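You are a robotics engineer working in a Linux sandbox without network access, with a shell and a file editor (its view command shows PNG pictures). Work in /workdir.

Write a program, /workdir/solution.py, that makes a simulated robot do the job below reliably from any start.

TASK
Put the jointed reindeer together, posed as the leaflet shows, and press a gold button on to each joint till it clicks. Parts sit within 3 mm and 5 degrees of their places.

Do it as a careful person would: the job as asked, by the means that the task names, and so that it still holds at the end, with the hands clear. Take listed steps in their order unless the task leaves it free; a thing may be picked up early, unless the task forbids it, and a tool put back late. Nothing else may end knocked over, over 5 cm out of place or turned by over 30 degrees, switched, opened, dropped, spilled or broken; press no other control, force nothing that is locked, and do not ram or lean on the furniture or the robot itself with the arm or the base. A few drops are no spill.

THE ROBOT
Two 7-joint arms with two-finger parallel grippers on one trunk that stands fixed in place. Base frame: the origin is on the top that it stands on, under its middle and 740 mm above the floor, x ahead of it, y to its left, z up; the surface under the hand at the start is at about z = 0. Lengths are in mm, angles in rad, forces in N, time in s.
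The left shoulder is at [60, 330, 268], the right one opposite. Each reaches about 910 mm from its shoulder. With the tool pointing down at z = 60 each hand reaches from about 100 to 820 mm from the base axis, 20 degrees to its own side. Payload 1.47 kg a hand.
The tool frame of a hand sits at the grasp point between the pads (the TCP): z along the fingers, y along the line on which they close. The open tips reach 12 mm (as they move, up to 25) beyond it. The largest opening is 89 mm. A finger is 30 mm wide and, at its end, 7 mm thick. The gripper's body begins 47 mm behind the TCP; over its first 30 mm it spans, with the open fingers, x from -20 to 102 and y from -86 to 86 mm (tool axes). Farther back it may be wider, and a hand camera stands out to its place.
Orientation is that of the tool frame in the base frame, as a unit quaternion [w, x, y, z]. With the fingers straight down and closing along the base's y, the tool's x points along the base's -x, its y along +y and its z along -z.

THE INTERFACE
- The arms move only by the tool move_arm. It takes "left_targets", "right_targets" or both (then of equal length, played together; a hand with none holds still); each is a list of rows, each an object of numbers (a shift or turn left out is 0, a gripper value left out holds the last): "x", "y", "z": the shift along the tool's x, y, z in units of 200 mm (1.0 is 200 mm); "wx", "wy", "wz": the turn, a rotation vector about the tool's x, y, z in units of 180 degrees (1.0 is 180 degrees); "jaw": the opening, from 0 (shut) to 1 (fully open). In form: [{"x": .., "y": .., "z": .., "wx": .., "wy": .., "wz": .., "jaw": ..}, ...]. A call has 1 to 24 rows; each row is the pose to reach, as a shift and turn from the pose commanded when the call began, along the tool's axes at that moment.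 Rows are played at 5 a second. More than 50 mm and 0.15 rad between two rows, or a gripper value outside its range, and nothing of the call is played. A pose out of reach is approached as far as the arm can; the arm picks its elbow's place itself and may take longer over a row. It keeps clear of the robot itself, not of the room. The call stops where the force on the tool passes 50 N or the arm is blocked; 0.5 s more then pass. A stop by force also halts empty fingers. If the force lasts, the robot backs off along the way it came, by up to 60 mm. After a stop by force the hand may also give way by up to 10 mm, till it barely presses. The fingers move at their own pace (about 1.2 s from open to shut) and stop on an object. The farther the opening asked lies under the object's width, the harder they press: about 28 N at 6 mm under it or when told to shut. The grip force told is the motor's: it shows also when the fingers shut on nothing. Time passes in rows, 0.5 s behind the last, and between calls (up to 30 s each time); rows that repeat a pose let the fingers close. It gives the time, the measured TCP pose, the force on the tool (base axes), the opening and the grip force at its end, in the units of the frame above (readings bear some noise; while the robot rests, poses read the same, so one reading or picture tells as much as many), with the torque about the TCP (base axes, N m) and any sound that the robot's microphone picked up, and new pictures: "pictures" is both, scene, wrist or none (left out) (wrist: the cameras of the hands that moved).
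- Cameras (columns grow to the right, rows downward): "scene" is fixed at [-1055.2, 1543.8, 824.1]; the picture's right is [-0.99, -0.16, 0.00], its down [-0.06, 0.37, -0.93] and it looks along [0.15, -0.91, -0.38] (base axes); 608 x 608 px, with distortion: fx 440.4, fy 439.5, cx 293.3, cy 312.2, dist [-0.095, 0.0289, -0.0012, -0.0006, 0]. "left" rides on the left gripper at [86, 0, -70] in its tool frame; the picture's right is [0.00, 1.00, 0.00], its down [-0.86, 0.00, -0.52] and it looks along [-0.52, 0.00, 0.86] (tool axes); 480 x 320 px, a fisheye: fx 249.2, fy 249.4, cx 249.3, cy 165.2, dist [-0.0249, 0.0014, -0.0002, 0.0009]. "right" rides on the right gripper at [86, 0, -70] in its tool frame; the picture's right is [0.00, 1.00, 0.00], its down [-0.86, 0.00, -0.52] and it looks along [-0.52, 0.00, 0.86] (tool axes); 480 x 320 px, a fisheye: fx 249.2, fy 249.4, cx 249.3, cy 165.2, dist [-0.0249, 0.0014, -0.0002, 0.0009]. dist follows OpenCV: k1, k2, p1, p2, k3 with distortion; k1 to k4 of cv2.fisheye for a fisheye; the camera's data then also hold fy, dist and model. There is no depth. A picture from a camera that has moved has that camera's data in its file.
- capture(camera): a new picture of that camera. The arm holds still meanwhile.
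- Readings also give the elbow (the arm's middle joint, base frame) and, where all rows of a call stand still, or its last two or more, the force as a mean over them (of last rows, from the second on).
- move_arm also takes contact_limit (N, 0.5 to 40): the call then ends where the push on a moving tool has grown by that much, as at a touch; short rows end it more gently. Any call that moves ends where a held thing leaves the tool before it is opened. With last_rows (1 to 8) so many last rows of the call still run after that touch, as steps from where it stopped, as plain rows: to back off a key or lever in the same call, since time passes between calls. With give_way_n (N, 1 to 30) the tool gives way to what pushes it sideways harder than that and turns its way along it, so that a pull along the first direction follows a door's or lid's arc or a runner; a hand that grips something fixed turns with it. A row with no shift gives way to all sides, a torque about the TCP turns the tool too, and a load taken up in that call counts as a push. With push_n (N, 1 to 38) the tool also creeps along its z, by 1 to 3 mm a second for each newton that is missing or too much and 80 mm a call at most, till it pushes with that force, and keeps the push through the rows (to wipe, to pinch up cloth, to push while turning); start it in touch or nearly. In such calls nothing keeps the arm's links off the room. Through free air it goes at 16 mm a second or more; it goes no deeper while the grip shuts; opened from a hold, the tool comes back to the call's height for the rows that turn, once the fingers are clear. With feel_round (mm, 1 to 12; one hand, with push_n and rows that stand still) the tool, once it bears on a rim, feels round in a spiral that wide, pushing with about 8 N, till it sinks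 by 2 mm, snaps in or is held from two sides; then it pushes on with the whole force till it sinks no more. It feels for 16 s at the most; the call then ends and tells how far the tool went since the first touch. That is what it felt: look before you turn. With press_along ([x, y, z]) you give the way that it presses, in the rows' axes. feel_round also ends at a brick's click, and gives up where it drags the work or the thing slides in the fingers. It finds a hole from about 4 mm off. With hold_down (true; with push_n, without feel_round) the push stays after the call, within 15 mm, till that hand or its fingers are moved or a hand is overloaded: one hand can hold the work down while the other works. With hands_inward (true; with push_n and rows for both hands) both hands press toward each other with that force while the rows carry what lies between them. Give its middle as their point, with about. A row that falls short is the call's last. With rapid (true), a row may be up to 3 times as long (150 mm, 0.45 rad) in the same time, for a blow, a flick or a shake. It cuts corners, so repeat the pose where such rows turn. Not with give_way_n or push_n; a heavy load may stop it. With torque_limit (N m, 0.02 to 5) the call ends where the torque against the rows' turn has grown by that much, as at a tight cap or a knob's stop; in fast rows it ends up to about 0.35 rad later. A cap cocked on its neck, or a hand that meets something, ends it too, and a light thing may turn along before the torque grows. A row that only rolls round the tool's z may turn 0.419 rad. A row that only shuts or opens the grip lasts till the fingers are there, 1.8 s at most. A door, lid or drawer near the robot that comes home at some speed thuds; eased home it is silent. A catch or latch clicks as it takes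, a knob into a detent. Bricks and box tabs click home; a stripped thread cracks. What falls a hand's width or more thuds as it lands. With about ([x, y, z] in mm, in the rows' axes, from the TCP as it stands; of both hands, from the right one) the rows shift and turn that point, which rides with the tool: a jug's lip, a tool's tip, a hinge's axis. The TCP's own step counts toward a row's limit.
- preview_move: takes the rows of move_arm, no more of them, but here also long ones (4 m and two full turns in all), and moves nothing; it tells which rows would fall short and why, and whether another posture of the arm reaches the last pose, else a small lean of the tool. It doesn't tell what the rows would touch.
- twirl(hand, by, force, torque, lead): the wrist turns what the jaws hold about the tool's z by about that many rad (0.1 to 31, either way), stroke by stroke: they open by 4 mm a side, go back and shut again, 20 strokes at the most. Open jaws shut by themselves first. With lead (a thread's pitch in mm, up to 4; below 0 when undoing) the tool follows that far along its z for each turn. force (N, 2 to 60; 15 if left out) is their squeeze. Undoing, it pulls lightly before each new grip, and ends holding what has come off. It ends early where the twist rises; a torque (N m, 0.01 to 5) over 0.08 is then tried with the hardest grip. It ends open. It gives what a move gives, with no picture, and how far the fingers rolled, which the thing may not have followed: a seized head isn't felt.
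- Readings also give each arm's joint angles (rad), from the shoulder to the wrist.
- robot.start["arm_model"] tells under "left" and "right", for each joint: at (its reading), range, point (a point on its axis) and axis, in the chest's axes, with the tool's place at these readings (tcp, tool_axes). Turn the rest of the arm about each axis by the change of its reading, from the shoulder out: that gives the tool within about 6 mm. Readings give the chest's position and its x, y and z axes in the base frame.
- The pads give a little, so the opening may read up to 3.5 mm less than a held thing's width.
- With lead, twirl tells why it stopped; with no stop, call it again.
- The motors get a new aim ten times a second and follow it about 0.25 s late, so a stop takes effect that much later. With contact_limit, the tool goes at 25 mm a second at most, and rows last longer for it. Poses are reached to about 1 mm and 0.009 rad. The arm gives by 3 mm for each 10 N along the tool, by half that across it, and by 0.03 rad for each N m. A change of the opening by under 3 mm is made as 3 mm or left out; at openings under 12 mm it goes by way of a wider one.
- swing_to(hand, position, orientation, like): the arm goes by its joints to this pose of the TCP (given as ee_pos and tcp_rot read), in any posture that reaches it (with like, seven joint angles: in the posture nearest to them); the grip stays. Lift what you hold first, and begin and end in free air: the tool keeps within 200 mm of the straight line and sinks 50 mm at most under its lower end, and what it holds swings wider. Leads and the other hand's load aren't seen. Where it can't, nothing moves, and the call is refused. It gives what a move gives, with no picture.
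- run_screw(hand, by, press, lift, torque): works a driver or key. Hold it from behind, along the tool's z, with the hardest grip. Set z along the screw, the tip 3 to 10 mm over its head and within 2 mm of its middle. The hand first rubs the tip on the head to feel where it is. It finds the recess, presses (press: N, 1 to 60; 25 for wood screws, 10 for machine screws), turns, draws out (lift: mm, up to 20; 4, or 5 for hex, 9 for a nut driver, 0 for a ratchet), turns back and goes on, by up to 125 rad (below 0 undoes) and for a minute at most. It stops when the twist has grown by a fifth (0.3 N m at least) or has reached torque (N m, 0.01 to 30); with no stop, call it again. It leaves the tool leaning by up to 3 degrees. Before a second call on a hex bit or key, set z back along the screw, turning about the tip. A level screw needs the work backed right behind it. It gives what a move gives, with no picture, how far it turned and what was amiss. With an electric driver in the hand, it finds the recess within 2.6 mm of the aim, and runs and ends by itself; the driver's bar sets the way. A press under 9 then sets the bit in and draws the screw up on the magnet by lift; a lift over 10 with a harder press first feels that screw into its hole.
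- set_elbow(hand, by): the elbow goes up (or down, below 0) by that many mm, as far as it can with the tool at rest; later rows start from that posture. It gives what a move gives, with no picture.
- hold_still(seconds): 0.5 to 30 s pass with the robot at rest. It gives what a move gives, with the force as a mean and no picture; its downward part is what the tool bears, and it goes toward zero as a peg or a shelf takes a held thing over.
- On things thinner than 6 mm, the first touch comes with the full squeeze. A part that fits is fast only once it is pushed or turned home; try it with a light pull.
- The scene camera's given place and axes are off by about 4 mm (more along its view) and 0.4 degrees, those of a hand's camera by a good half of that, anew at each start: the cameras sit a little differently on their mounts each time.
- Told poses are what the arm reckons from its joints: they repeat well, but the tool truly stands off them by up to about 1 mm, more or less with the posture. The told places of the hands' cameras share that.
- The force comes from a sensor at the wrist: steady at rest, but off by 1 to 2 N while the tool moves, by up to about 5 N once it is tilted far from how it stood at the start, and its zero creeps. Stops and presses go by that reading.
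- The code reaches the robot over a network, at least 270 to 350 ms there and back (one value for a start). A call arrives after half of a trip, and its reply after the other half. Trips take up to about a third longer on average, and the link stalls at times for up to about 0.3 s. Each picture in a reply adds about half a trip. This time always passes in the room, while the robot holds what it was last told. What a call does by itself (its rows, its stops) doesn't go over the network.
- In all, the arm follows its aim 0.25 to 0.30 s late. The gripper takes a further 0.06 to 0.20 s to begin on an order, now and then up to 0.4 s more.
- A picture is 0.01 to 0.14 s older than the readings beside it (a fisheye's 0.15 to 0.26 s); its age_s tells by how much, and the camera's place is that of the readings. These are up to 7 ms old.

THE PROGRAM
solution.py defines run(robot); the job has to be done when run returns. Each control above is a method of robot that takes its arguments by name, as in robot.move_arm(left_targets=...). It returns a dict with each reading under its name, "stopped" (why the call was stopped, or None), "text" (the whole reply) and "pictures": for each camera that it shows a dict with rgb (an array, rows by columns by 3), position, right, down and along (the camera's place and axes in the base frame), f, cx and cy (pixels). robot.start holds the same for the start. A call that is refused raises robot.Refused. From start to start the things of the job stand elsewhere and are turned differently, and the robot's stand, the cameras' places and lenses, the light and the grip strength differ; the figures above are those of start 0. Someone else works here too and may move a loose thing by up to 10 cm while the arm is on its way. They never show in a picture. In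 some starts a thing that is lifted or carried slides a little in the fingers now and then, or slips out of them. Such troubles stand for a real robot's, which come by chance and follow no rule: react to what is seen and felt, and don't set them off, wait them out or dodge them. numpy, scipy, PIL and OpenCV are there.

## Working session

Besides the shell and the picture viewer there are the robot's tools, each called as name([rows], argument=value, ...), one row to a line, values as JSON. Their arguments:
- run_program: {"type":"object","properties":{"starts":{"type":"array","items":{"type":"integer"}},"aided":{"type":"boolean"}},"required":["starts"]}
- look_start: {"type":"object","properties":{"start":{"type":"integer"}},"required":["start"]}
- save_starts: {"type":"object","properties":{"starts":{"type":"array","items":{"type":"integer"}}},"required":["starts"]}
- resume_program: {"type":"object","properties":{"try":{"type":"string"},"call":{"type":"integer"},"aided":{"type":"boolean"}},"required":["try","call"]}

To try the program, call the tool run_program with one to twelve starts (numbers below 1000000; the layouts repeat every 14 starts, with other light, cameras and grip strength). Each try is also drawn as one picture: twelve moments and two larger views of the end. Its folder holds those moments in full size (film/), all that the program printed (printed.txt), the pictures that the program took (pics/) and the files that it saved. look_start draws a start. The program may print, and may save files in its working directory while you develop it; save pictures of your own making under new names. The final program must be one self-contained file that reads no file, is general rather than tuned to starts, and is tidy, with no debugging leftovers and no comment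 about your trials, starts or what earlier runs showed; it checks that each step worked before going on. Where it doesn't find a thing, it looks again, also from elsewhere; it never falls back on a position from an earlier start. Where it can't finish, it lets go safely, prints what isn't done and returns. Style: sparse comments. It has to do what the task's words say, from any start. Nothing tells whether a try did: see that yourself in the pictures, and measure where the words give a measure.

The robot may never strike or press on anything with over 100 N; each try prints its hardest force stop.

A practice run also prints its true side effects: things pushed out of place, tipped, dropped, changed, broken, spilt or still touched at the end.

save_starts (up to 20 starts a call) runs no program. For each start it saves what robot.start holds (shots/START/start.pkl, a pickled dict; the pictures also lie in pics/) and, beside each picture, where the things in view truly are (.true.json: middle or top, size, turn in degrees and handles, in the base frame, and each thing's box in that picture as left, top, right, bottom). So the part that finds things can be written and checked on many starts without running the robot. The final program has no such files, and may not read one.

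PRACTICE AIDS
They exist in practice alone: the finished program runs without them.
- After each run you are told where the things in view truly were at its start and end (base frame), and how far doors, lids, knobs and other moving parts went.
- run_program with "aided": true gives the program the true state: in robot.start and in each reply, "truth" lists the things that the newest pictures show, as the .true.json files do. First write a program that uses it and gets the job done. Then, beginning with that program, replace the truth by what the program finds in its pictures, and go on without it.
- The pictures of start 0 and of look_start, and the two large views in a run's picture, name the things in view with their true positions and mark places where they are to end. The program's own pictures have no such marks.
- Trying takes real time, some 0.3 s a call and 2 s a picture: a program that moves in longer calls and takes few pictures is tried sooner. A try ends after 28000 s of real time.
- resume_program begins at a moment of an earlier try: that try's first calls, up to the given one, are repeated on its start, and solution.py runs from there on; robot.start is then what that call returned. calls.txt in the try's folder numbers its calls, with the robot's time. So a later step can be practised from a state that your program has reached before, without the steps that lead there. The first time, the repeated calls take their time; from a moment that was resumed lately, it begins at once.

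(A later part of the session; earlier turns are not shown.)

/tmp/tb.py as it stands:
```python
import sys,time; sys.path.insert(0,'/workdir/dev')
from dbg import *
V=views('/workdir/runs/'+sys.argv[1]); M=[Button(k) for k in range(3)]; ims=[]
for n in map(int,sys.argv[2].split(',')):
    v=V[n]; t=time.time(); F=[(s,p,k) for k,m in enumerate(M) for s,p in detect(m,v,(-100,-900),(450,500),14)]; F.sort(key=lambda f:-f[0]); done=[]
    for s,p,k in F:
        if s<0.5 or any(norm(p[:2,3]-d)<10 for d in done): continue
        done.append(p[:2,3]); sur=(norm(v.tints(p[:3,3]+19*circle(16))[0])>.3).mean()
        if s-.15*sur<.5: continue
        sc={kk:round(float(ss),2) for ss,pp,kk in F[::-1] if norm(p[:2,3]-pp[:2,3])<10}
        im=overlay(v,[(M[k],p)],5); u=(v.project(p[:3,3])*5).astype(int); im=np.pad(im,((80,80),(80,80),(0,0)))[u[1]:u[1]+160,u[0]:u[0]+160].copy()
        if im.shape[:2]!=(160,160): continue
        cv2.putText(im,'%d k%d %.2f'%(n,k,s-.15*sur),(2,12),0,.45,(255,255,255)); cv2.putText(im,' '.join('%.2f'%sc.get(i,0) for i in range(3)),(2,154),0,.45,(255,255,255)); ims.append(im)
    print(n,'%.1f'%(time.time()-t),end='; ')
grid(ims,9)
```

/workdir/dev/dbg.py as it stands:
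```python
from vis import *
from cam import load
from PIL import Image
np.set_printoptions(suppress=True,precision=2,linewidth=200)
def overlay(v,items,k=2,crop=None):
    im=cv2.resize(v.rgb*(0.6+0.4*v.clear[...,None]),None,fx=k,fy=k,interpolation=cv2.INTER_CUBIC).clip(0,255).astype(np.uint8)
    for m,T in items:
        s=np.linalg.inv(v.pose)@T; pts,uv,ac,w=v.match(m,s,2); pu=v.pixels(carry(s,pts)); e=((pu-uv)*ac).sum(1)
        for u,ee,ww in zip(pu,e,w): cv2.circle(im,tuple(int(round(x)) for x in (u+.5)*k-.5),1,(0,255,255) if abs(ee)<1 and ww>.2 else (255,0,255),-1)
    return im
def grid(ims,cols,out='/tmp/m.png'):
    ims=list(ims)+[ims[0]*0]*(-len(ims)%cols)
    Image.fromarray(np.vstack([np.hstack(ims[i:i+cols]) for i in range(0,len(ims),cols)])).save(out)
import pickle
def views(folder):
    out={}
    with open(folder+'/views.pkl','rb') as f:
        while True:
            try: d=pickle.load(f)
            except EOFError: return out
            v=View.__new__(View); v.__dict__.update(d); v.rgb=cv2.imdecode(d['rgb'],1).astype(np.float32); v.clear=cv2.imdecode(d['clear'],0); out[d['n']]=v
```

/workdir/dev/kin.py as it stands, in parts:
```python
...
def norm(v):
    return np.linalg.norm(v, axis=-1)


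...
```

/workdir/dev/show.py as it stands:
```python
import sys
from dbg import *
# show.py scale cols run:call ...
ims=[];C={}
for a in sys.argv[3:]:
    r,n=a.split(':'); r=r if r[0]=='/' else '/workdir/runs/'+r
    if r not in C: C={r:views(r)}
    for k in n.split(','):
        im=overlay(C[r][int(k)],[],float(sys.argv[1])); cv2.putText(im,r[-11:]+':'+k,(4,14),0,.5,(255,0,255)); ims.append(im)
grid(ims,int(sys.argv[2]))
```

```bash
cd /workdir/runs; cat > ../dev/story.sh <<'E'
#!/bin/bash
# what happened from each injected drop till the next threading
awk '/## INJECT|left the tool;.*now/{f=1} f&&/## (INJECT|TROUBLE|found [^b]|found bu|pick)/{print} /## thread/{f=0}' /workdir/runs/$1/log.txt | grep -v "injected" | sed -E 's/ +/ /g; s/tilt \[ ?-?0\. -?0\.\]//g; s/## //; s/(\.[0-9])[0-9]+/\1/g; s/\[ /[/g' | cut -d' ' -f2- | cut -c1-120
E
chmod +x ../dev/story.sh; ../dev/story.sh 031_start99 | head -75; ../dev/story.sh 031_start104 | head -30
```

```text
36 209 INJECT tail [221.1 -81.6 86.3] -0.9
38 216 found tail 0.8 [235.4 -55.3 16. ] yaw 148.9  [0. 0. 1.]
38 221 pick tail [-0.2 -2.9 -0. ] yaw 0.5  0.9 [-1.3 19. 21.5] yaw -85.6 
38 221 pick free [236.0 -54.7 12.4] yaw 149.0 tilt [0. 1.9] 0.9
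38 223 TROUBLE the fingers met something
40 231 found tail 0.8 [236.4 -55.5 16. ] yaw 148.5  [0. 0. 1.]
41 235 pick tail [-0.1 3.1 -0. ] yaw 1.1  0.7 [-1.3 19. 21.5] yaw 94.4 
41 235 pick free [236.5 -55.0 12.2] yaw 149.3 tilt [1.9 1.8] 0.9
41 237 TROUBLE the fingers met something
47 255 found tail 0.8 [236.5 -55.0 16. ] yaw 148.8  [0. 0. 1.]
47 259 pick tail [-0.2 -2.4 -0. ] yaw 0.2  0.9 [-1.3 19. 21.5] yaw -85.6 
47 264 TROUBLE the fingers missed
52 322 found tail 0.8 [242.6 -58.4 16. ] yaw 144.5  [0. 0. 1.]
53 327 pick tail [-0.3 3.8 -0. ] yaw 0.9  0.8 [-1.3 19. 21.5] yaw 94.4 
53 327 pick free [242.8 -58.1 11.5] yaw 145.0 tilt [1. 1.6] 0.9
53 329 TROUBLE the fingers met something
55 352 found tail 0.8 [239.7 -55.1 16. ] yaw 147.5  [0. 0. 1.]
56 357 pick tail [0.1 -3.8 -0. ] yaw 0.3  0.9 [0.5 -7.7 21.9] yaw -85.6 tilt [0.6 0. ]
56 357 pick free [240.1 -54.8 11.7] yaw 147.5 tilt [1.1 1.5] 1.0
56 372 found tail 0.9 [135.0 -120.8 4. ] yaw 85.7  [0. 0. 1.]
57 376 pick tail [-0.0 0.0 -0. ] yaw -0.0  1.0 [-1.3 19. 21.5] yaw -85.6 
66 471 INJECT button [298.4 -111.9 63.2] -0.9
69 481 found button 0.9 [298.1 -111.5 8.3 ] yaw -0.0  [0. 0. 1.]
69 485 pick button [-2.8 -2.1 0. ] yaw -0.0  0.7 [0. 0. 19.1] yaw 30.0 
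69 485 pick free [298.1 -111.8 13.0] yaw -0.0 tilt [-1.3 -2.8] 0.9
130 816 INJECT button [291.4 0.8 63.8] -0.9
134 826 found button 0.7 [276.5 30.5 8.3 ] yaw -0.0  [0. 0. 1.]
134 830 pick button [-1.2 2.0 0. ] yaw -0.0  0.7 [0. 0. 19.1] yaw -51.9 
134 832 TROUBLE the fingers met something
138 844 found button 0.6 [276.5 31.0 8.3 ] yaw -0.0  [0. 0. 1.]
138 848 pick button [1.5 -2.3 0. ] yaw 0.0  0.5 [0. 0. 19.1] yaw 116.6 
138 848 pick free [277.6 29.7 9.6] yaw 0.1 tilt [-3.4 0.4] 0.6
138 848 TROUBLE the button is not where it was
142 858 found button 0.6 [276.2 30.5 8.3 ] yaw 0.0  [0. 0. 1.]
143 862 pick button [-0.6 2.2 0. ] yaw 0.0  0.5 [0. 0. 19.1] yaw -89.6 
143 862 pick free [276.9 29.8 10.4] yaw 0.1 tilt [-3.9 0.6] 0.5
143 862 TROUBLE the button is not where it was
148 873 found button 0.5 [277.4 29.6 8.3 ] yaw 0.0  [0. 0. 1.]
149 877 pick button [0.6 -0.7 0. ] yaw -0.0  0.6 [0. 0. 19.1] yaw 144.2 
149 877 pick free [277.4 29.5 9.4] yaw -0.0 tilt [-0. 1.3] 0.6
149 879 TROUBLE the fingers met something
40 201 INJECT tail [284.4 -48.6 78.8] -0.9
42 208 found tail 0.9 [264.1 -55.3 4. ] yaw -76.1  [0. 0. 1.]
42 212 pick tail [-0.3 0.0 0. ] yaw -0.3  1.0 [-1.3 19. 21.5] yaw -85.6 
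47 250 INJECT head [321.3 -113.2 99.8] -0.8
49 258 found head 0.9 [317.7 -116.4 4. ] yaw -20.4  [0. 0. 1.]
50 263 pick head [0.1 -0.0 0. ] yaw -0.0  0.9 [8. 16.6 21.3] yaw -115.8 
64 341 INJECT button [136.3 -172.8 54.8] -0.5
70 357 found button 0.7 [111.6 -204.8 8.3 ] yaw -0.0  [0. 0. -1.]
70 364 pick button [0.2 0.3 -0. ] yaw 0.0  0.9 [0.8 6.6 21.5] yaw 82.8 tilt [-32.4 0. ]
73 380 found button 0.9 [152.5 -135.2 8.3 ] yaw 0.0  [0. 0. 1.]
76 389 pick button [-0. 0.1 -0. ] yaw 0.0  0.9 [0. 0. 19.1] yaw -105.3 
109 565 INJECT button [-80.0 190.9 110.0] -0.9
308 671 TROUBLE no loose button is to be seen
470 760 TROUBLE no loose button is to be seen
650 853 TROUBLE no loose button is to be seen
814 957 TROUBLE no loose button is to be seen
994 1072 TROUBLE no loose button is to be seen
1169 TROUBLE no loose body is to be seen
1265 TROUBLE no loose button is to be seen
1371 TROUBLE no loose button is to be seen
1460 TROUBLE no loose body is to be seen
```

```bash
cd /workdir; awk '$2>=500' runs/031_start99/log.txt | grep -B4 "TROUBLE the fingers" | grep -E "## (pick|body)|stopped|short" | cut -c6-200 | head -24; grep -E "^(826|830) snap button .27" runs/031_start99/truth.txt; awk '$2==826 || $2==844' runs/031_start99/log.txt | grep "seen.*27[0-9]\." ; python3 dev/show.py 1 3 031_start99:216,221,485,826,830,844
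```

```text
 574 ## pick button [-0.35  0.6  -0.  ] yaw 0.0 tilt [-0.  0.] 0.83 [ 0.    0.   19.16] yaw 141.1 tilt [0. 0.]
 576 right move [298.3   1.2  27.5] err [-0.2  0.1  2.7] f [-0.5  0.1  1. ] w 26.9 clr 79 time: 932.4 / stopped in row 5 (right hand): the force on the tool changed by as much as was asked; the c
 591 ## pick button [0.04 0.16 0.  ] yaw -0.0 tilt [-0.  0.] 0.99 [ 0.    0.   19.16] yaw -71.1 tilt [0. 0.]
 593 right move [298.3   0.9  27.5] err [ 0.3 -0.2  2.8] f [-0.2  0.4  0.9] w 27.5 clr 71 time: 962.6 / stopped in row 4 (right hand): the force on the tool changed by as much as was asked; the c
 609 ## pick button [ 0.51  0.21 -0.  ] yaw 0.0 tilt [0. 0.] 0.81 [ 0.    0.   19.16] yaw 116.7 tilt [0. 0.]
 611 right move [298.7   1.   27.5] err [0.2 0.2 3. ] f [-0.1  0.3  0.8] w 27.3 clr 69 time: 991.3 / stopped in row 4 (right hand): the force on the tool changed by as much as was asked; the comm
 626 ## pick button [-0.04  0.08 -0.  ] yaw -0.0 tilt [-0.  0.] 0.96 [ 0.    0.   19.16] yaw -38.7 tilt [0. 0.]
 628 right move [298.4   0.8  27.5] err [-0.4 -0.4  2. ] f [-0.1  0.4 -0.1] w 26.5 clr 71 time: 1020.4 / stopped in row 4 (right hand): the force on the tool changed by as much as was asked; the 
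 643 ## pick button [-0.11 -0.11 -0.  ] yaw 0.0 tilt [0. 0.] 0.96 [ 0.    0.   19.16] yaw -96.4 tilt [0. 0.]
 645 right move [298.3   0.7  27.5] err [-0.1 -0.2  2.9] f [-0.1  0.3  0.7] w 27.3 clr 77 time: 1046.0 / stopped in row 5 (right hand): the force on the tool changed by as much as was asked; the 
 661 ## pick button [-0.09 -0.25 -0.  ] yaw 0.0 tilt [-0. -0.] 0.94 [ 0.    0.   19.16] yaw -5.7 tilt [0. 0.]
 663 right move [298.1   0.7  27.5] err [0.2 0.5 2.3] f [0.  0.3 0.3] w 26.9 clr 92 time: 1074.3 / stopped in row 5 (right hand): the force on the tool changed by as much as was asked; the comman
 715 ## pick button [ 0.29  0.06 -0.  ] yaw 0.0 tilt [0. 0.] 0.85 [ 0.    0.   19.16] yaw 166.1 tilt [0. 0.]
 717 right move [298.4   0.9  27.5] err [ 0.3 -0.2  2.2] f [-0.4  0.2  1.1] w 26.9 clr 66 time: 1165.2 / stopped in row 5 (right hand): the force on the tool changed by as much as was asked; the 
 733 ## pick button [ 0.31 -0.06 -0.  ] yaw 0.0 tilt [ 0. -0.] 0.86 [ 0.    0.   19.16] yaw 89.4 tilt [0. 0.]
 735 right move [298.4   1.   27.5] err [0.4 0.4 2.9] f [-0.7  0.6  1.1] w 26.9 clr 88 time: 1196.8 / stopped in row 4 (right hand): the force on the tool changed by as much as was asked; the com
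 751 ## pick button [-0.05  0.56 -0.  ] yaw 0.0 tilt [-0.  0.] 0.97 [ 0.    0.   19.16] yaw -147.4 tilt [0. 0.]
 753 right move [298.5   1.1  27.5] err [0.1 0.4 2.8] f [-0.1  0.5  0.4] w 27.3 clr 83 time: 1229.6 / stopped in row 4 (right hand): the force on the tool changed by as much as was asked; the com
 771 ## pick button [ 0.34  0.   -0.  ] yaw 0.0 tilt [-0.  0.] 0.97 [ 0.    0.   19.16] yaw 25.8 tilt [0. 0.]
 773 right move [298.6   0.7  27.5] err [-0.   0.2  2.8] f [-0.4  0.4  0.6] w 26.9 clr 70 time: 1262.0 / stopped in row 5 (right hand): the force on the tool changed by as much as was asked; the 
 789 ## pick button [ 0.46 -0.05 -0.  ] yaw 0.0 tilt [-0.  0.] 0.86 [ 0.    0.   19.16] yaw 55.4 tilt [0. 0.]
 791 right move [298.6   1.   27.5] err [ 0.2 -0.2  3. ] f [-0.3  0.4  1. ] w 27.3 clr 91 time: 1292.8 / stopped in row 5 (right hand): the force on the tool changed by as much as was asked; the 
 830 ## pick button [-1.27  2.03  0.  ] yaw -0.0 tilt [-0. -0.] 0.76 [ 0.    0.   19.16] yaw -51.9 tilt [0. 0.]
 832 right move [275.2  32.6  27.5] err [-0.   0.4  3.1] f [-0.3  0.7  0.4] w 26.9 clr 91 time: 1358.3 / stopped in row 4 (right hand): the force on the tool changed by as much as was asked; the 
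826 snap button [276.0, 30.0, 7.0] 42.0 [14.0, 14.0, 10.0] {'tilt': 87, 'foot_top_z': [-3.0, 17.0]}
830 snap button [276.0, 30.0, 7.0] 42.0 [14.0, 14.0, 10.0] {'tilt': 87, 'foot_top_z': [-3.0, 17.0]}
 134  826    seen button 0.74 [276.5   30.58   8.3 ] yaw -0.0 tilt [-0. -0.] [0. 0. 1.]
 138  844    seen button 0.66 [276.53  31.02   8.3 ] yaw -0.0 tilt [ 0. -0.] [0. 0. 1.]
```

View /tmp/m.png

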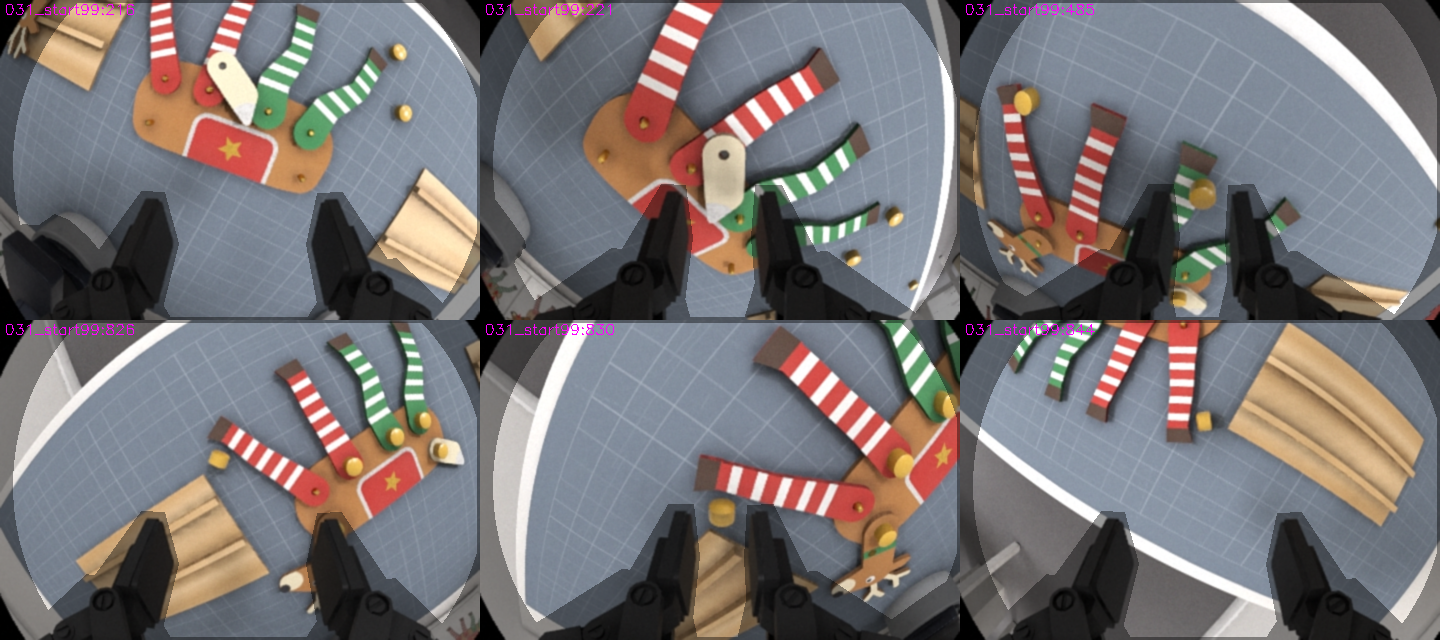

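```bash
cd /workdir; grep "snap button .2[89][0-9].0, [0-9]" runs/031_start99/truth.txt | awk '{k=$4 $5; if(k!=p) print; p=k}' | cut -c1-70 | head -8; grep "## room" runs/031_start99/log.txt | cut -c1-150; grep -E "## (found|thread)" runs/031_start99/log.txt | head -14 | cut -c6-50 | tr '\n' ';'; cd dev; python3 /tmp/tb.py 031_start99 826,830,844,848,858,862,873,877
```

```text
1 snap button [288.0, 18.0, 5.0] 99.0 [14.0, 14.0, 10.0] {'tilt': 0, '
263 snap button [289.0, 18.0, 5.0] 98.0 [14.0, 14.0, 10.0] {'tilt': 0,
312 snap button [298.0, 1.0, 5.0] 92.0 [14.0, 14.0, 10.0] {'tilt': 0, 
811 snap button [297.0, 0.0, 24.0] 92.0 [14.0, 14.0, 10.0] {'tilt': 0,
812 snap button [298.0, 0.0, 37.0] 92.0 [14.0, 14.0, 10.0] {'tilt': 0,
814 snap button [291.0, 0.0, 39.0] 88.0 [14.0, 14.0, 10.0] {'tilt': 1,
  25   51 ## room 56.0 -8.0 0.12 5.002384498992088 16.0 [360.44 205.8  155.49] stay [238.6]
  29   67 ## room 0.0 0.0 0.0 0.17382060344169045 14.0 [359.82 206.1  155.04] stay [0.17]
  21 ## found body 0.94 [144.27 -78.47   4.  ;  67 ## found body 0.95 [200.83 -81.33   4.  ;  71 ## found hind leg 0.92 [ 173.2  -340.78 ;  93 ## thread 0 0 0.3 [-0.03 -0.23]; 100 ## found hind leg 0.93 [ 175.53 -455.24 ; 123 ## thread 0 0 -0.2 [-0.2   0.24]; 130 ## found foreleg 0.88 [ 172.03 -284.14  ; 153 ## thread 0 0 -0.1 [-0.54  0.49]; 161 ## found foreleg 0.9 [ 174.79 -397.87   ; 185 ## thread 0 0 1.3 [0.49 0.32]; 192 ## found tail 0.89 [249.23  83.32  16.  ; 213 ## found body 0.89 [201.82 -81.63   4.  ; 216 ## found tail 0.81 [235.4  -55.35  16.  ; 228 ## found body 0.89 [202.16 -81.47   4.  ;Traceback (most recent call last):
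  File "/tmp/tb.py", line 5, in <module>
    v=V[n]; t=time.time(); F=[(s,p,k) for k,m in enumerate(M) for s,p in detect(m,v,(-100,-900),(450,500),14)]; F.sort(key=lambda f:-f[0]); done=[]
                                                                         ~~~~~~^^^^^^^^^^^^^^^^^^^^^^^^^^^^^^
  File "/workdir/dev/vis.py", line 283, in detect
    eye, kind, found = view.pose[:3, 3], models[0], []
                                         ~~~~~~^^^
TypeError: 'Button' object is not subscriptable
```

View /tmp/m.png

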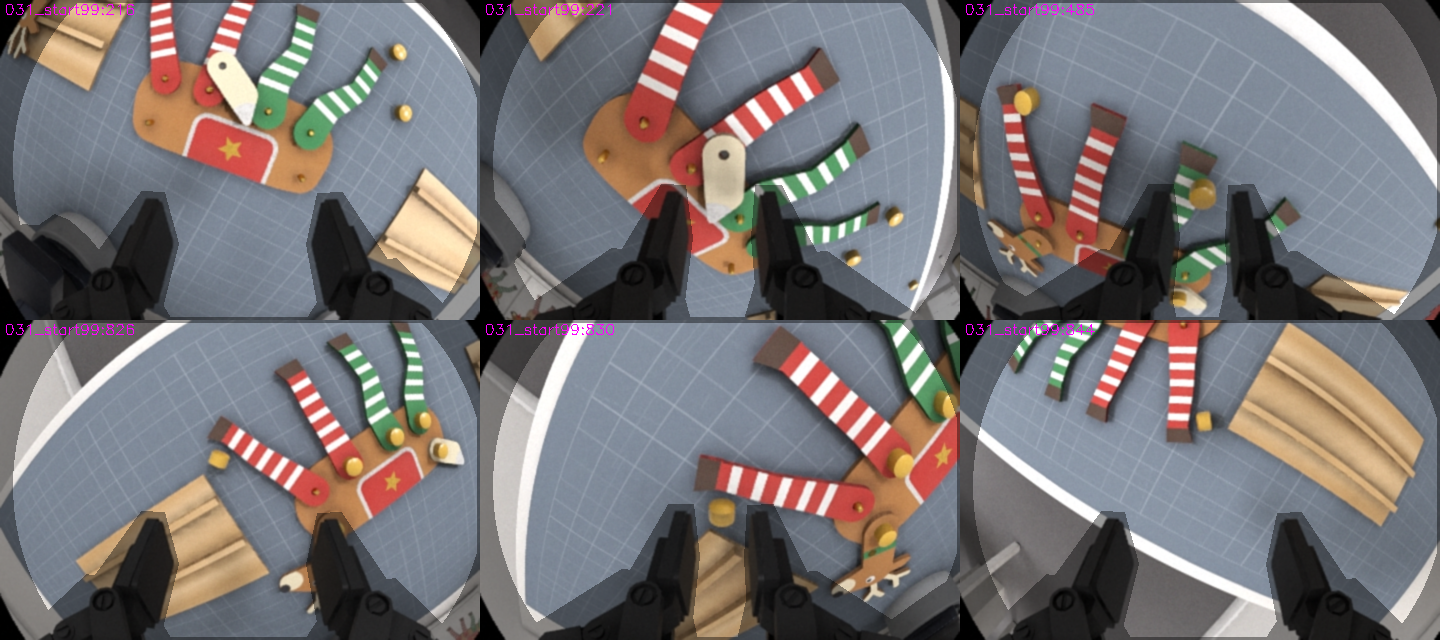

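```bash
cd /workdir/dev; sed -i 's/for s,p in detect(m,v/for s,p,_ in detect([m],v/' /tmp/tb.py; sed -i 's/im=overlay(v,\[(M\[k\],p)\],5)/k,p=(k,p) if len(sys.argv)<4 else next(((kk,pp) for ss,pp,kk in F if kk==int(sys.argv[3]) and norm(p[:2,3]-pp[:2,3])<10),(k,p)); im=overlay(v,[(M[k],p)],5)/; s/        if s-.15\*sur<.5: continue/        if s-.15*sur<.5 or (len(sys.argv)>4 and norm(p[:2,3]-eval(sys.argv[4]))>12): continue/' /tmp/tb.py; python3 /tmp/tb.py 031_start99 826,830,844,848,858,862,873,877 1 276,30
```

```text
826 1.9; 830 1.7; 844 1.6; 848 1.5; 858 1.7; 862 1.7; 873 1.6; 877 1.7; 
```

View /tmp/m.png

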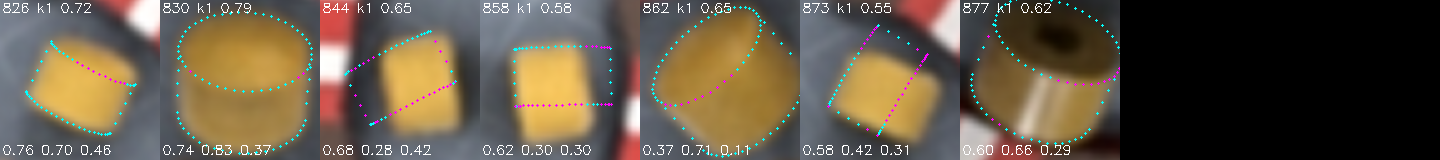

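```bash
cd /workdir/dev; cat > /tmp/off.py <<'E'
import glob,re,sys,numpy as np
tot=off=0
for f in sorted(sum([glob.glob(a+'/log.txt') for a in sys.argv[1:]],[])):
    held=False; out=[]; last=None; nr=0
    for l in open(f):
        nr+='NOROUTE' in l
        if '## mat' in l: lo,hi=[np.array(x.split(),float) for x in re.findall(r'\[(.*?)\]',l)[:2]]
        m=re.search(r'(left|right) (move|swing) \[(.*?)\]',l)
        if '## pick' in l and 'free' not in l: held=True; last=None; out.append(999)
        if '## thread' in l or '## found' in l: held=False
        if m and held:
            p=np.array(m.group(3).split(),float)[:2]
            if last is not None:
                P=np.linspace(last,p,10); ins=np.minimum(P-lo,hi-P).min(1); d=np.linalg.norm(p-last); tot+=d; off+=d*(ins<15).mean(); out[-1]=min(out[-1],ins.min())
            last=p
    print(f.split('/')[-2][-8:],'nr',nr,[int(x) for x in out if x<15],end='; ')
print(tot,off/tot)
E
python3 /tmp/off.py /workdir/runs/02[89]* /workdir/runs/031*; python3 /tmp/off.py /tmp/fake/{0,1,2,5,6,8,10,12}; grep -h -B2 "## pick" /workdir/runs/02[2-9]*/log.txt | grep " w 8[89]" | cut -c11-100
```

```text
_start22 nr 12 [-48, -43, -82]; _start24 nr 1 []; _start26 nr 3 [-331, -57, -5]; _start33 nr 10 [-82]; start100 nr 0 []; start101 nr 2 [-44, -32, -117]; start102 nr 0 [-168]; start104 nr 3 [-114]; start105 nr 4 [-10, -61]; start107 nr 0 [-8, -6, 14]; _start98 nr 0 [-83]; _start99 nr 0 []; start104 nr 214 [-58]; _start99 nr 0 [-101, -11, -83, 5]; 72026.72735765958 0.07190463857566133
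0 nr 0 [-89]; 1 nr 0 [-78, 3, -54]; 10 nr 0 []; 12 nr 8 [-5, -212]; 2 nr 1 [-80]; 5 nr 14 [-82]; 6 nr 4 [-66]; 8 nr 33 [-43, -43, -75]; 40190.126441144836 0.067548823288093
right move [ 253.9 -315.2   59.8] err [-0.2 -0.4  0.2] f [ 0.4 -0.4  0.3] w 88.8 clr 37 ti
right move [ 242.9 -286.2   59.8] err [ 0.3 -0.   0.2] f [-0.4 -0.2 -0.1] w 88.8 clr 38 ti
right move [  14.9 -240.4   48. ] err [-0.2 -0.2  0.1] f [-0.1 -0.3  0.1] w 88.8 clr 20 ti
right move [ 101.2 -223.9   37.2] err [0.1 0.  0.6] f [ 0.7 -0.1  0.1] w 88.8 clr 37 time:
left move [ 21.3 237.9  48. ] err [-0.6  0.8 -0.2] f [ 0.6 -0.2  0.2] w 88.8 clr 23 time: 
right move [  14.9 -239.8   48. ] err [-0.6 -0.7 -0.1] f [-0.4 -1.1  0.5] w 88.8 clr 22 ti
right move [  15.7 -240.5   48. ] err [ 0.1 -0.2 -0. ] f [-0.7 -1.3  0.3] w 88.8 clr 20 ti
left move [188.4 341.1  59.6] err [ 1.1  0.2 -0.1] f [0.3 0.1 0.2] w 88.5 clr 6 time: 270.
right move [191.8 -36.8  47.6] err [0.  0.1 0.1] f [ 0.1 -0.2  0.4] w 88.5 clr 66 time: 56
right move [  98.3 -223.    37.2] err [-0.2 -0.5  0.4] f [ 0.3  0.5 -1.2] w 88.3 clr 30 ti
left move [ 19.6 239.   48. ] err [ 0.4  0.2 -0.3] f [-0.1 -0.9 -0.3] w 88.8 clr 19 time: 
```

```bash
cd /workdir/dev; wc -l kin.py shapes.py vis.py arm.py job.py dbg0.py build.py sim.py fake.py; cat kin.py
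```

```text
  336 kin.py
   55 shapes.py
  360 vis.py
  179 arm.py
  533 job.py
   33 dbg0.py
   14 build.py
   91 sim.py
   37 fake.py
 1638 total
import numpy as np
from numpy.linalg import inv
from scipy.spatial.transform import Rotation

SIDES = ('left', 'right')
UP = np.array([0., 0., 1.])
OPEN = 88.9
HEADINGS = np.linspace(0, 2 * np.pi, 12, endpoint=False)
LENS = np.array([86., 0., -70.])
SIGHT = np.array([-0.517, 0., 0.856])
GAZE = np.array([-0.296, 0., 0.955])
MOUNT = Rotation.from_matrix(np.c_[[0, 1, 0], np.cross(SIGHT, [0, 1, 0]), SIGHT]).as_matrix()
EFFORT = np.array([0.8, 0.8, 0.7, 0.7, 0.7, 0.5, 0.25])
LEAST_GAP, TRAVEL_GAP, TRAVEL_FLOOR, SWIVEL = 5., 22., 26., 0.9

# Capsules (link, end, end, radius) of the right arm stretched upward, from its shoulder.
ARM_SHAPE = [(1, (0, -15, 0), (0, -15, 0), 52), (2, (0, 65, 0), (0, 65, 0), 50), (2, (0, 70, 40), (0, 60, 110), 45),
             (2, (0, 20, 130), (0, 0, 165), 50), (3, (0, 0, 190), (52, 10, 293), 50),
             (4, (52, -60, 293), (-20, -55, 375), 45), (4, (-25, -30, 400), (-25, 0, 420), 48),
             (5, (-25, 0, 460), (-25, 0, 510), 42), (5, (-25, -45, 540), (-25, -62, 635), 34),
             (6, (-25, 0, 635), (-101, 0, 640), 42), (6, (-101, 0, 670), (-101, 0, 720), 40)]
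HAND_SHAPE = [((0, 0, -140), (-6, 0, -85), 40), ((0, -22, -85), (0, 22, -85), 34), ((50, 0, -112), (80, 0, -85), 13),
              ((87, 0, -76), (87, 0, -76), 17)]
WRIST = (0, 0, -260, 20)
FOOT_SHAPE = [((0, 0, -260), (0, 0, -35), 50), ((-60, 0, -235), (-78, 0, -235), 24)]
MAST_SHAPE = [((0, 0, 0), (0, 0, 46), 50), ((-95, 0, 92), (43, 0, 92), 34), ((0, 0, 110), (-100, 0, 485), 27),
              ((-110, 0, 520), (-155, 0, 690), 42), ((-120, -30, 790), (-120, 30, 790), 95)]


def turn(axis, angle):
    angle = np.asarray(angle, float)
    i, j = (axis + 1) % 3, (axis + 2) % 3
    R = np.zeros(angle.shape + (3, 3))
    R[..., axis, axis] = 1
    R[..., i, i] = R[..., j, j] = np.cos(angle)
    R[..., j, i] = np.sin(angle)
    R[..., i, j] = -np.sin(angle)
    return R


def wrap(angle):
    return (angle + np.pi) % (2 * np.pi) - np.pi


def apply(R, v):
    return (R @ np.asarray(v, float)[..., None])[..., 0]


def back(R):
    return np.swapaxes(R, -1, -2)


def norm(v):
    return np.linalg.norm(v, axis=-1)


def frame(p=(0, 0, 0), R=np.eye(3)):
    T = np.eye(4)
    T[:3, :3], T[:3, 3] = R, p
    return T


def flat(x, y, z, yaw=0.):
    return frame((x, y, z), turn(2, yaw))


def nudge(v):
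    return frame(v[:3], Rotation.from_rotvec(v[3:]).as_matrix())


def raised(T, by):
    return frame(UP * by) @ T


def backed(T, by):
    return T @ frame(-UP * by)


def carry(T, points):
    return np.asarray(points, float) @ T[:3, :3].T + T[:3, 3]


def yaw_of(T):
    return np.arctan2(T[1, 0], T[0, 0])


def spin_of(T):
    return Rotation.from_matrix(T[:3, :3]).as_rotvec()


def pointing(heading, lean=0.):
    """Fingers down, the camera's side toward the heading; a lean raises the camera."""
    return turn(2, heading) @ turn(1, -lean) @ np.diag([1., -1., -1.])


def tip_reach(width):
    """The fingers swing on links, so their tips come forward as they shut."""
    return np.sqrt(55. ** 2 - (width / 2 - 9.) ** 2) - 30.


def balls_of(capsules):
    out = []
    for a, b, r in capsules:
        a, b = np.array(a, float), np.array(b, float)
        out += [[*p, r] for p in np.linspace(a, b, int(np.ceil(norm(b - a) / r / 0.9)) + 1)]
    return np.array(out)


def hand_balls(width):
    y, z = width / 2, tip_reach(width)
    fingers = [c for s in (-1, 1) for c in (
        ((-6, s * (y + 2), z - 7), (6, s * (y + 2), z - 7), 8), ((0, s * (y + 2), z - 22), (0, s * (y + 4), z - 34), 15),
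        ((0, s * (y + 18), z - 52), (0, s * (0.7 * y + 40), -58), 17))]
    return balls_of(HAND_SHAPE + fingers)


def gaps(a, ra, b, rb):
    d2 = (a * a).sum(-1)[..., :, None] + (b * b).sum(-1)[..., None, :] - 2 * a @ back(b)
    return np.sqrt(np.maximum(d2, 0)) - ra[:, None] - rb


class Chain:
    """One arm's kinematics, from the model that the robot tells."""

    def __init__(self, start, side):
        model = start['arm_model'][side]
        chest, origin = np.array(start['chest axes']).T, np.array(start['chest position'])
        axes, points = np.array(model['axis']) @ chest.T, np.array(model['point']) @ chest.T + origin
        tcp, tool = chest @ model['tcp'] + origin, chest @ np.array(model['tool_axes']).T
        for k, angle in enumerate(model['at']):
            R, p = Rotation.from_rotvec(-angle * axes[k] / norm(axes[k])).as_matrix(), points[k].copy()
            axes[k:], points[k:] = axes[k:] @ R.T, (points[k:] - p) @ R.T + p
            tcp, tool = R @ (tcp - p) + p, R @ tool
        self.points, self.tcp, self.tool = points, tcp, Rotation.from_matrix(tool).as_matrix()
        self.shoulder = points[0]
        self.about = np.abs(axes).argmax(1)
        self.sign = np.sign(axes[range(7), self.about])
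        self.low, self.high = np.array(model['range']).T
        parts = [(link, balls_of([shape])) for link, *shape in ARM_SHAPE]
        self.link = np.concatenate([[link] * len(b) for link, b in parts])
        self.shape = np.vstack([b for _, b in parts]) * [1, self.sign[0], 1, 1] + [*self.shoulder, 0]
        self.foot = balls_of(FOOT_SHAPE) + [*self.shoulder, 0]

    def frames(self, q):
        q = np.asarray(q, float)
        R, t = [np.broadcast_to(np.eye(3), q.shape[:-1] + (3, 3))], [np.zeros(q.shape[:-1] + (3,))]
        for k, p in enumerate(self.points):
            step = turn(self.about[k], self.sign[k] * q[..., k])
            t.append(t[-1] + apply(R[-1], p - step @ p))
            R.append(R[-1] @ step)
        return np.stack(R, -3), np.stack(t, -2)

    def pose(self, q):
        R, t = self.frames(q)
        return R[..., 7, :, :] @ self.tcp + t[..., 7, :], R[..., 7, :, :] @ self.tool

    def balls(self, q, hand):
        R, t = self.frames(q)
        link = np.r_[self.link, [7] * len(hand)]
        rest = np.vstack([self.shape[:, :3], hand[:, :3] @ self.tool.T + self.tcp])
        return apply(R[..., link, :, :], rest) + t[..., link, :], np.r_[self.shape[:, 3], hand[:, 3]], link

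    def slack(self, q):
        return np.minimum(q - self.low, self.high - q).min(-1)

    def elbow(self, q):
        """The elbow's height, and how far it is swivelled from the top about the line from shoulder to wrist."""
        R, t = self.frames(q)
        elbow, wrist = (R[..., k, :, :] @ self.points[k] + t[..., k, :] - self.shoulder for k in (3, 4))
        a, b = np.cross(wrist, elbow), np.cross(wrist, UP)
        return elbow[..., 2] + self.shoulder[2], np.arctan2(norm(np.cross(a, b)), (a * b).sum(-1))

    def postures(self, T, step=0.04):
        """All postures for a pose, swept over the last joint."""
        p, R = T[:3, 3], T[:3, :3]
        S, E, W, F = self.points[[0, 3, 4, 6]]
        u, v, G = E - S, W - E, R @ self.tool.T
        q7 = np.tile(np.arange(self.low[6], self.high[6], step), 2)
        branch = np.repeat([1, -1], len(q7) // 2)
        G6 = G @ turn(2, -q7)
        reach = S - p - G @ (F - self.tcp) - G6 @ (W - F)
        with np.errstate(invalid='ignore'):
            bend = np.arccos(((reach ** 2).sum(1) - u @ u - v @ v) / (2 * norm(u) * norm(v)))
            q4 = np.arctan2(u[0], u[2]) - np.arctan2(v[0], v[2]) + bend
            s4, s6 = -turn(1, -q4) @ u - v, apply(back(G6), reach)
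            q6 = wrap(branch * np.arccos(s4[:, 2] / np.hypot(s6[:, 0], s6[:, 2])) - np.arctan2(s6[:, 0], s6[:, 2]))
        s5 = apply(turn(1, q6), s6)
        q5 = wrap(np.arctan2(s4[:, 1], s4[:, 0]) - np.arctan2(s5[:, 1], s5[:, 0]))
        G3 = G6 @ back(turn(1, q4) @ turn(2, q5) @ turn(1, q6))
        q1, q3 = np.arctan2(G3[:, 1, 2], G3[:, 0, 2]), np.arctan2(G3[:, 2, 1], -G3[:, 2, 0])
        q2 = np.arccos(np.clip(G3[:, 2, 2], -1, 1))
        q = np.vstack([np.c_[q1, q2, q3, q4, q5, q6, q7],
                       np.c_[wrap(q1 + np.pi), -q2, wrap(q3 + np.pi), q4, q5, q6, q7]])
        q = q[np.isfinite(q).all(1) & (np.abs(q[:, 0] + q[:, 2]) < 3.4)] * self.sign
        return q[self.slack(q) > 0.03]

    def follow(self, q, T):
        """The postures passed when the tool goes straight to a pose with the least joint motion."""
        q, p, R = np.array(q, float, ndmin=2), T[:3, 3], T[:3, :3]
        p0, R0 = self.pose(q)
        spin = Rotation.from_matrix(R @ back(R0)).as_rotvec()
        count = int(max(norm(p - p0).max() / 15, norm(spin).max() / 0.08)) + 1
        path = []
        for share in np.r_[np.arange(1, count + 1) / count, 1]:
            F, t = self.frames(q)
            at, tool = F[:, 7] @ self.tcp + t[:, 7], F[:, 7] @ self.tool
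            axes = np.stack([F[:, k, :, self.about[k]] * self.sign[k] for k in range(7)], 1)
            arms = at[:, None] - apply(F[:, :7], self.points) - t[:, :7]
            J = back(np.concatenate([np.cross(axes, arms) / 300, axes], 2))
            aim = Rotation.from_rotvec(spin * share).as_matrix() @ R0
            miss = np.c_[(p0 + (p - p0) * share - at) / 300, Rotation.from_matrix(aim @ back(tool)).as_rotvec()]
            q = q + (back(J) @ np.linalg.solve(J @ back(J) + 1e-4 * np.eye(6), miss[..., None]))[..., 0]
            path.append(q)
        return np.stack(path, 1)


class Room:
    """The space that the arms may use: a box, less the stands behind the mat's closed sides."""

    def __init__(self, low, high, edges=()):
        self.low, self.high, self.edges = np.array(low, float), np.array(high, float), edges

    def gap(self, c, r):
        free = np.minimum(c[..., :2] - self.low, self.high - c[..., :2]).min(-1)
        for way, edge in self.edges:
            front = (way * (edge - c[..., 0]) + 0.36 * c[..., 2]) * 0.94
            free = np.minimum(free, np.maximum(front, c[..., 2] - 270))
        return free - r


class Space:
    """Clearance and paths for one arm while the other stands still."""

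    def __init__(self, chain, hand, fixed, room):
        self.chain, self.hand, self.fixed, self.room = chain, hand, fixed, room
        self.guards = np.array([chain.shoulder[:2] * (1, side) + (x, 0) for side in (-1, 1) for x in (-25, 15)])

    def guard_gap(self, c, r):
        """The robot keeps its hands out of a zone round each arm's foot, which begins a little over the table."""
        section = r ** 2 - np.maximum(np.abs(c[..., 2] - 95) - 67, 0) ** 2
        gap = norm(c[..., None, :2] - self.guards).min(-1) - 67.5 - np.sqrt(np.abs(section))
        return np.where(section > 0, gap, np.inf).min(-1)

    def clearance(self, q):
        c, r, link = self.chain.balls(q, self.hand)
        padded = r + np.minimum(0.4 * r, 13)
        out = [self.room.gap(c, r).min(-1), (c[..., link < 7, 2] - r[link < 7]).min(-1) - 40,
               self.guard_gap(c[..., link == 7, :], r[link == 7]) + LEAST_GAP]
        for a, balls in ((link > 1, self.fixed), (link > 2, self.chain.foot)):
            out.append(gaps(c[..., a, :], padded[a], balls[:, :3], balls[:, 3]).min((-1, -2)))
        for a, b in ((link > 4, link < 3), (link == 7, (link == 3) | (link == 4))):
            out.append(gaps(c[..., a, :], padded[a], c[..., b, :], r[b]).min((-1, -2)))
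        return np.min(out, 0)

    def lowest(self, q):
        c, r, link = self.chain.balls(q, self.hand)
        return (c[..., 2] - r)[..., link > 2].min(-1)

    def strain(self, path):
        """How tight and how awkward runs of postures are; infinite where they can't be played."""
        clear, slack, q = self.clearance(path).min(1), self.chain.slack(path).min(1), path[:, 0]
        elbow, swivel = self.chain.elbow(q)
        total = (np.maximum(35 - clear, 0) ** 2 / 80 + np.maximum(0.3 - slack, 0) * 15 + np.maximum(480 - elbow, 0) / 60
                 + 0.7 * np.abs(q[:, 4]) + 2 * np.maximum(np.abs(q[:, 2]) - 1.2, 0) + 5 * np.maximum(1.5 - q[:, 3], 0)
                 + 2 * np.abs(np.diff(path, axis=1)).sum(1)[:, :6].max(1))
        return np.where((clear > LEAST_GAP) & (slack > 0.06) & (swivel < SWIVEL), total, np.inf)

    def choices(self, poses, now=None, keep=10):
        """(cost, posture at the first pose) of the ways to run through the poses in straight lines."""
        def cost(path):
            return self.strain(path) + (0 if now is None else np.abs(path[:, 0] - now) @ EFFORT)

        q = self.chain.postures(poses[-1])
        first = cost(q[:, None])
        picked = []
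        while len(picked) < keep and np.isfinite(first).any():
            picked.append(q[first.argmin()])
            first[np.abs(q - picked[-1]).max(1) < 0.2] = np.inf
        if not picked:
            return []
        path = np.array(picked)[:, None]
        for pose in poses[-2::-1]:
            path = np.concatenate([self.chain.follow(path[:, 0], pose)[:, ::-1], path], 1)
        q = path[:, 0]
        total = cost(path) + np.maximum(TRAVEL_GAP - self.clearance(q), 0)
        good = np.isfinite(total) & (norm(self.chain.pose(q)[0] - poses[0][:3, 3]) < 2)
        return list(zip(total[good], q[good]))

    def route(self, start, goal, rng, gap, floor, known=()):
        """Postures that lead from start to goal along free straight lines in joint space, or None.

        Ways that keep the hand low and pointing down are tried first, postures known from earlier ways last."""
        ends = np.array([start, goal])
        have, height = self.clearance(ends), self.lowest(ends)

        def free(a, b):
            q = np.linspace(a, b, int(np.abs(b - a) @ EFFORT / 0.035) + 2)
            away = np.maximum(np.abs(q[:, None] - ends)[..., :6].max(-1) - 0.1, 0)
            bad = np.flatnonzero((self.clearance(q) < np.minimum((have + 25 * away).min(1), gap) - 2)
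                                 | (self.lowest(q) < np.minimum((height + 25 * away).min(1), floor) - 2))
            return (q[-1], True) if not len(bad) else (q[max(bad[0] - 2, 0)], False)

        if free(start, goal)[1]:
            return [start, goal]
        aims = start + (goal - start) * rng.random((30000, 1)) + rng.uniform(0.15, 0.9, (30000, 1)) * rng.normal(size=(30000, 7))
        (p, R), (elbow, swivel) = self.chain.pose(aims), self.chain.elbow(aims)
        stray = np.abs(p[:, 2] - 100) / 100 + 3 * R[:, 2, 2] + (np.abs(aims[:, None] - ends) @ EFFORT).sum(1) / 3
        order = np.argsort(stray)
        order = order[((self.chain.slack(aims) > 0.1) & (elbow > 445) & (swivel < SWIVEL) & (p[:, 2] > floor + 20))[order]]
        aims = aims[order[np.geomspace(600, len(order) + 599, 1500).astype(int) - 600]]
        trees = [[(start, None)], [(goal, None)]]
        for n, aim in enumerate([*aims[self.clearance(aims) > gap], *np.repeat(known, 2, 0)]):
            for tree in trees[::1 if n % 2 else -1]:
                near = tree[int((np.abs(np.array([node[0] for node in tree]) - aim) @ EFFORT).argmin())]
                aim, met = free(near[0], aim)
                tree.append((aim, near))
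            if met:
                break
        else:
            return None
        path = []
        for tree in trees:
            node, path = tree[-1], path[::-1]
            while node:
                path.append(node[0])
                node = node[1]
        for _ in range(40):
            i, j = sorted(rng.choice(len(path) - 1, 2))
            a, b = (path[k] + (path[k + 1] - path[k]) * rng.random() for k in (i, j))
            if j > i and free(a, b)[1]:
                path[i + 1:j + 1] = [a, b]
        out = [0]
        while out[-1] < len(path) - 1:
            last = out[-1]
            out.append(next(j for j in range(len(path) - 1, last, -1) if j == last + 1 or free(path[last], path[j])[1]))
        return [path[i] for i in out]
```

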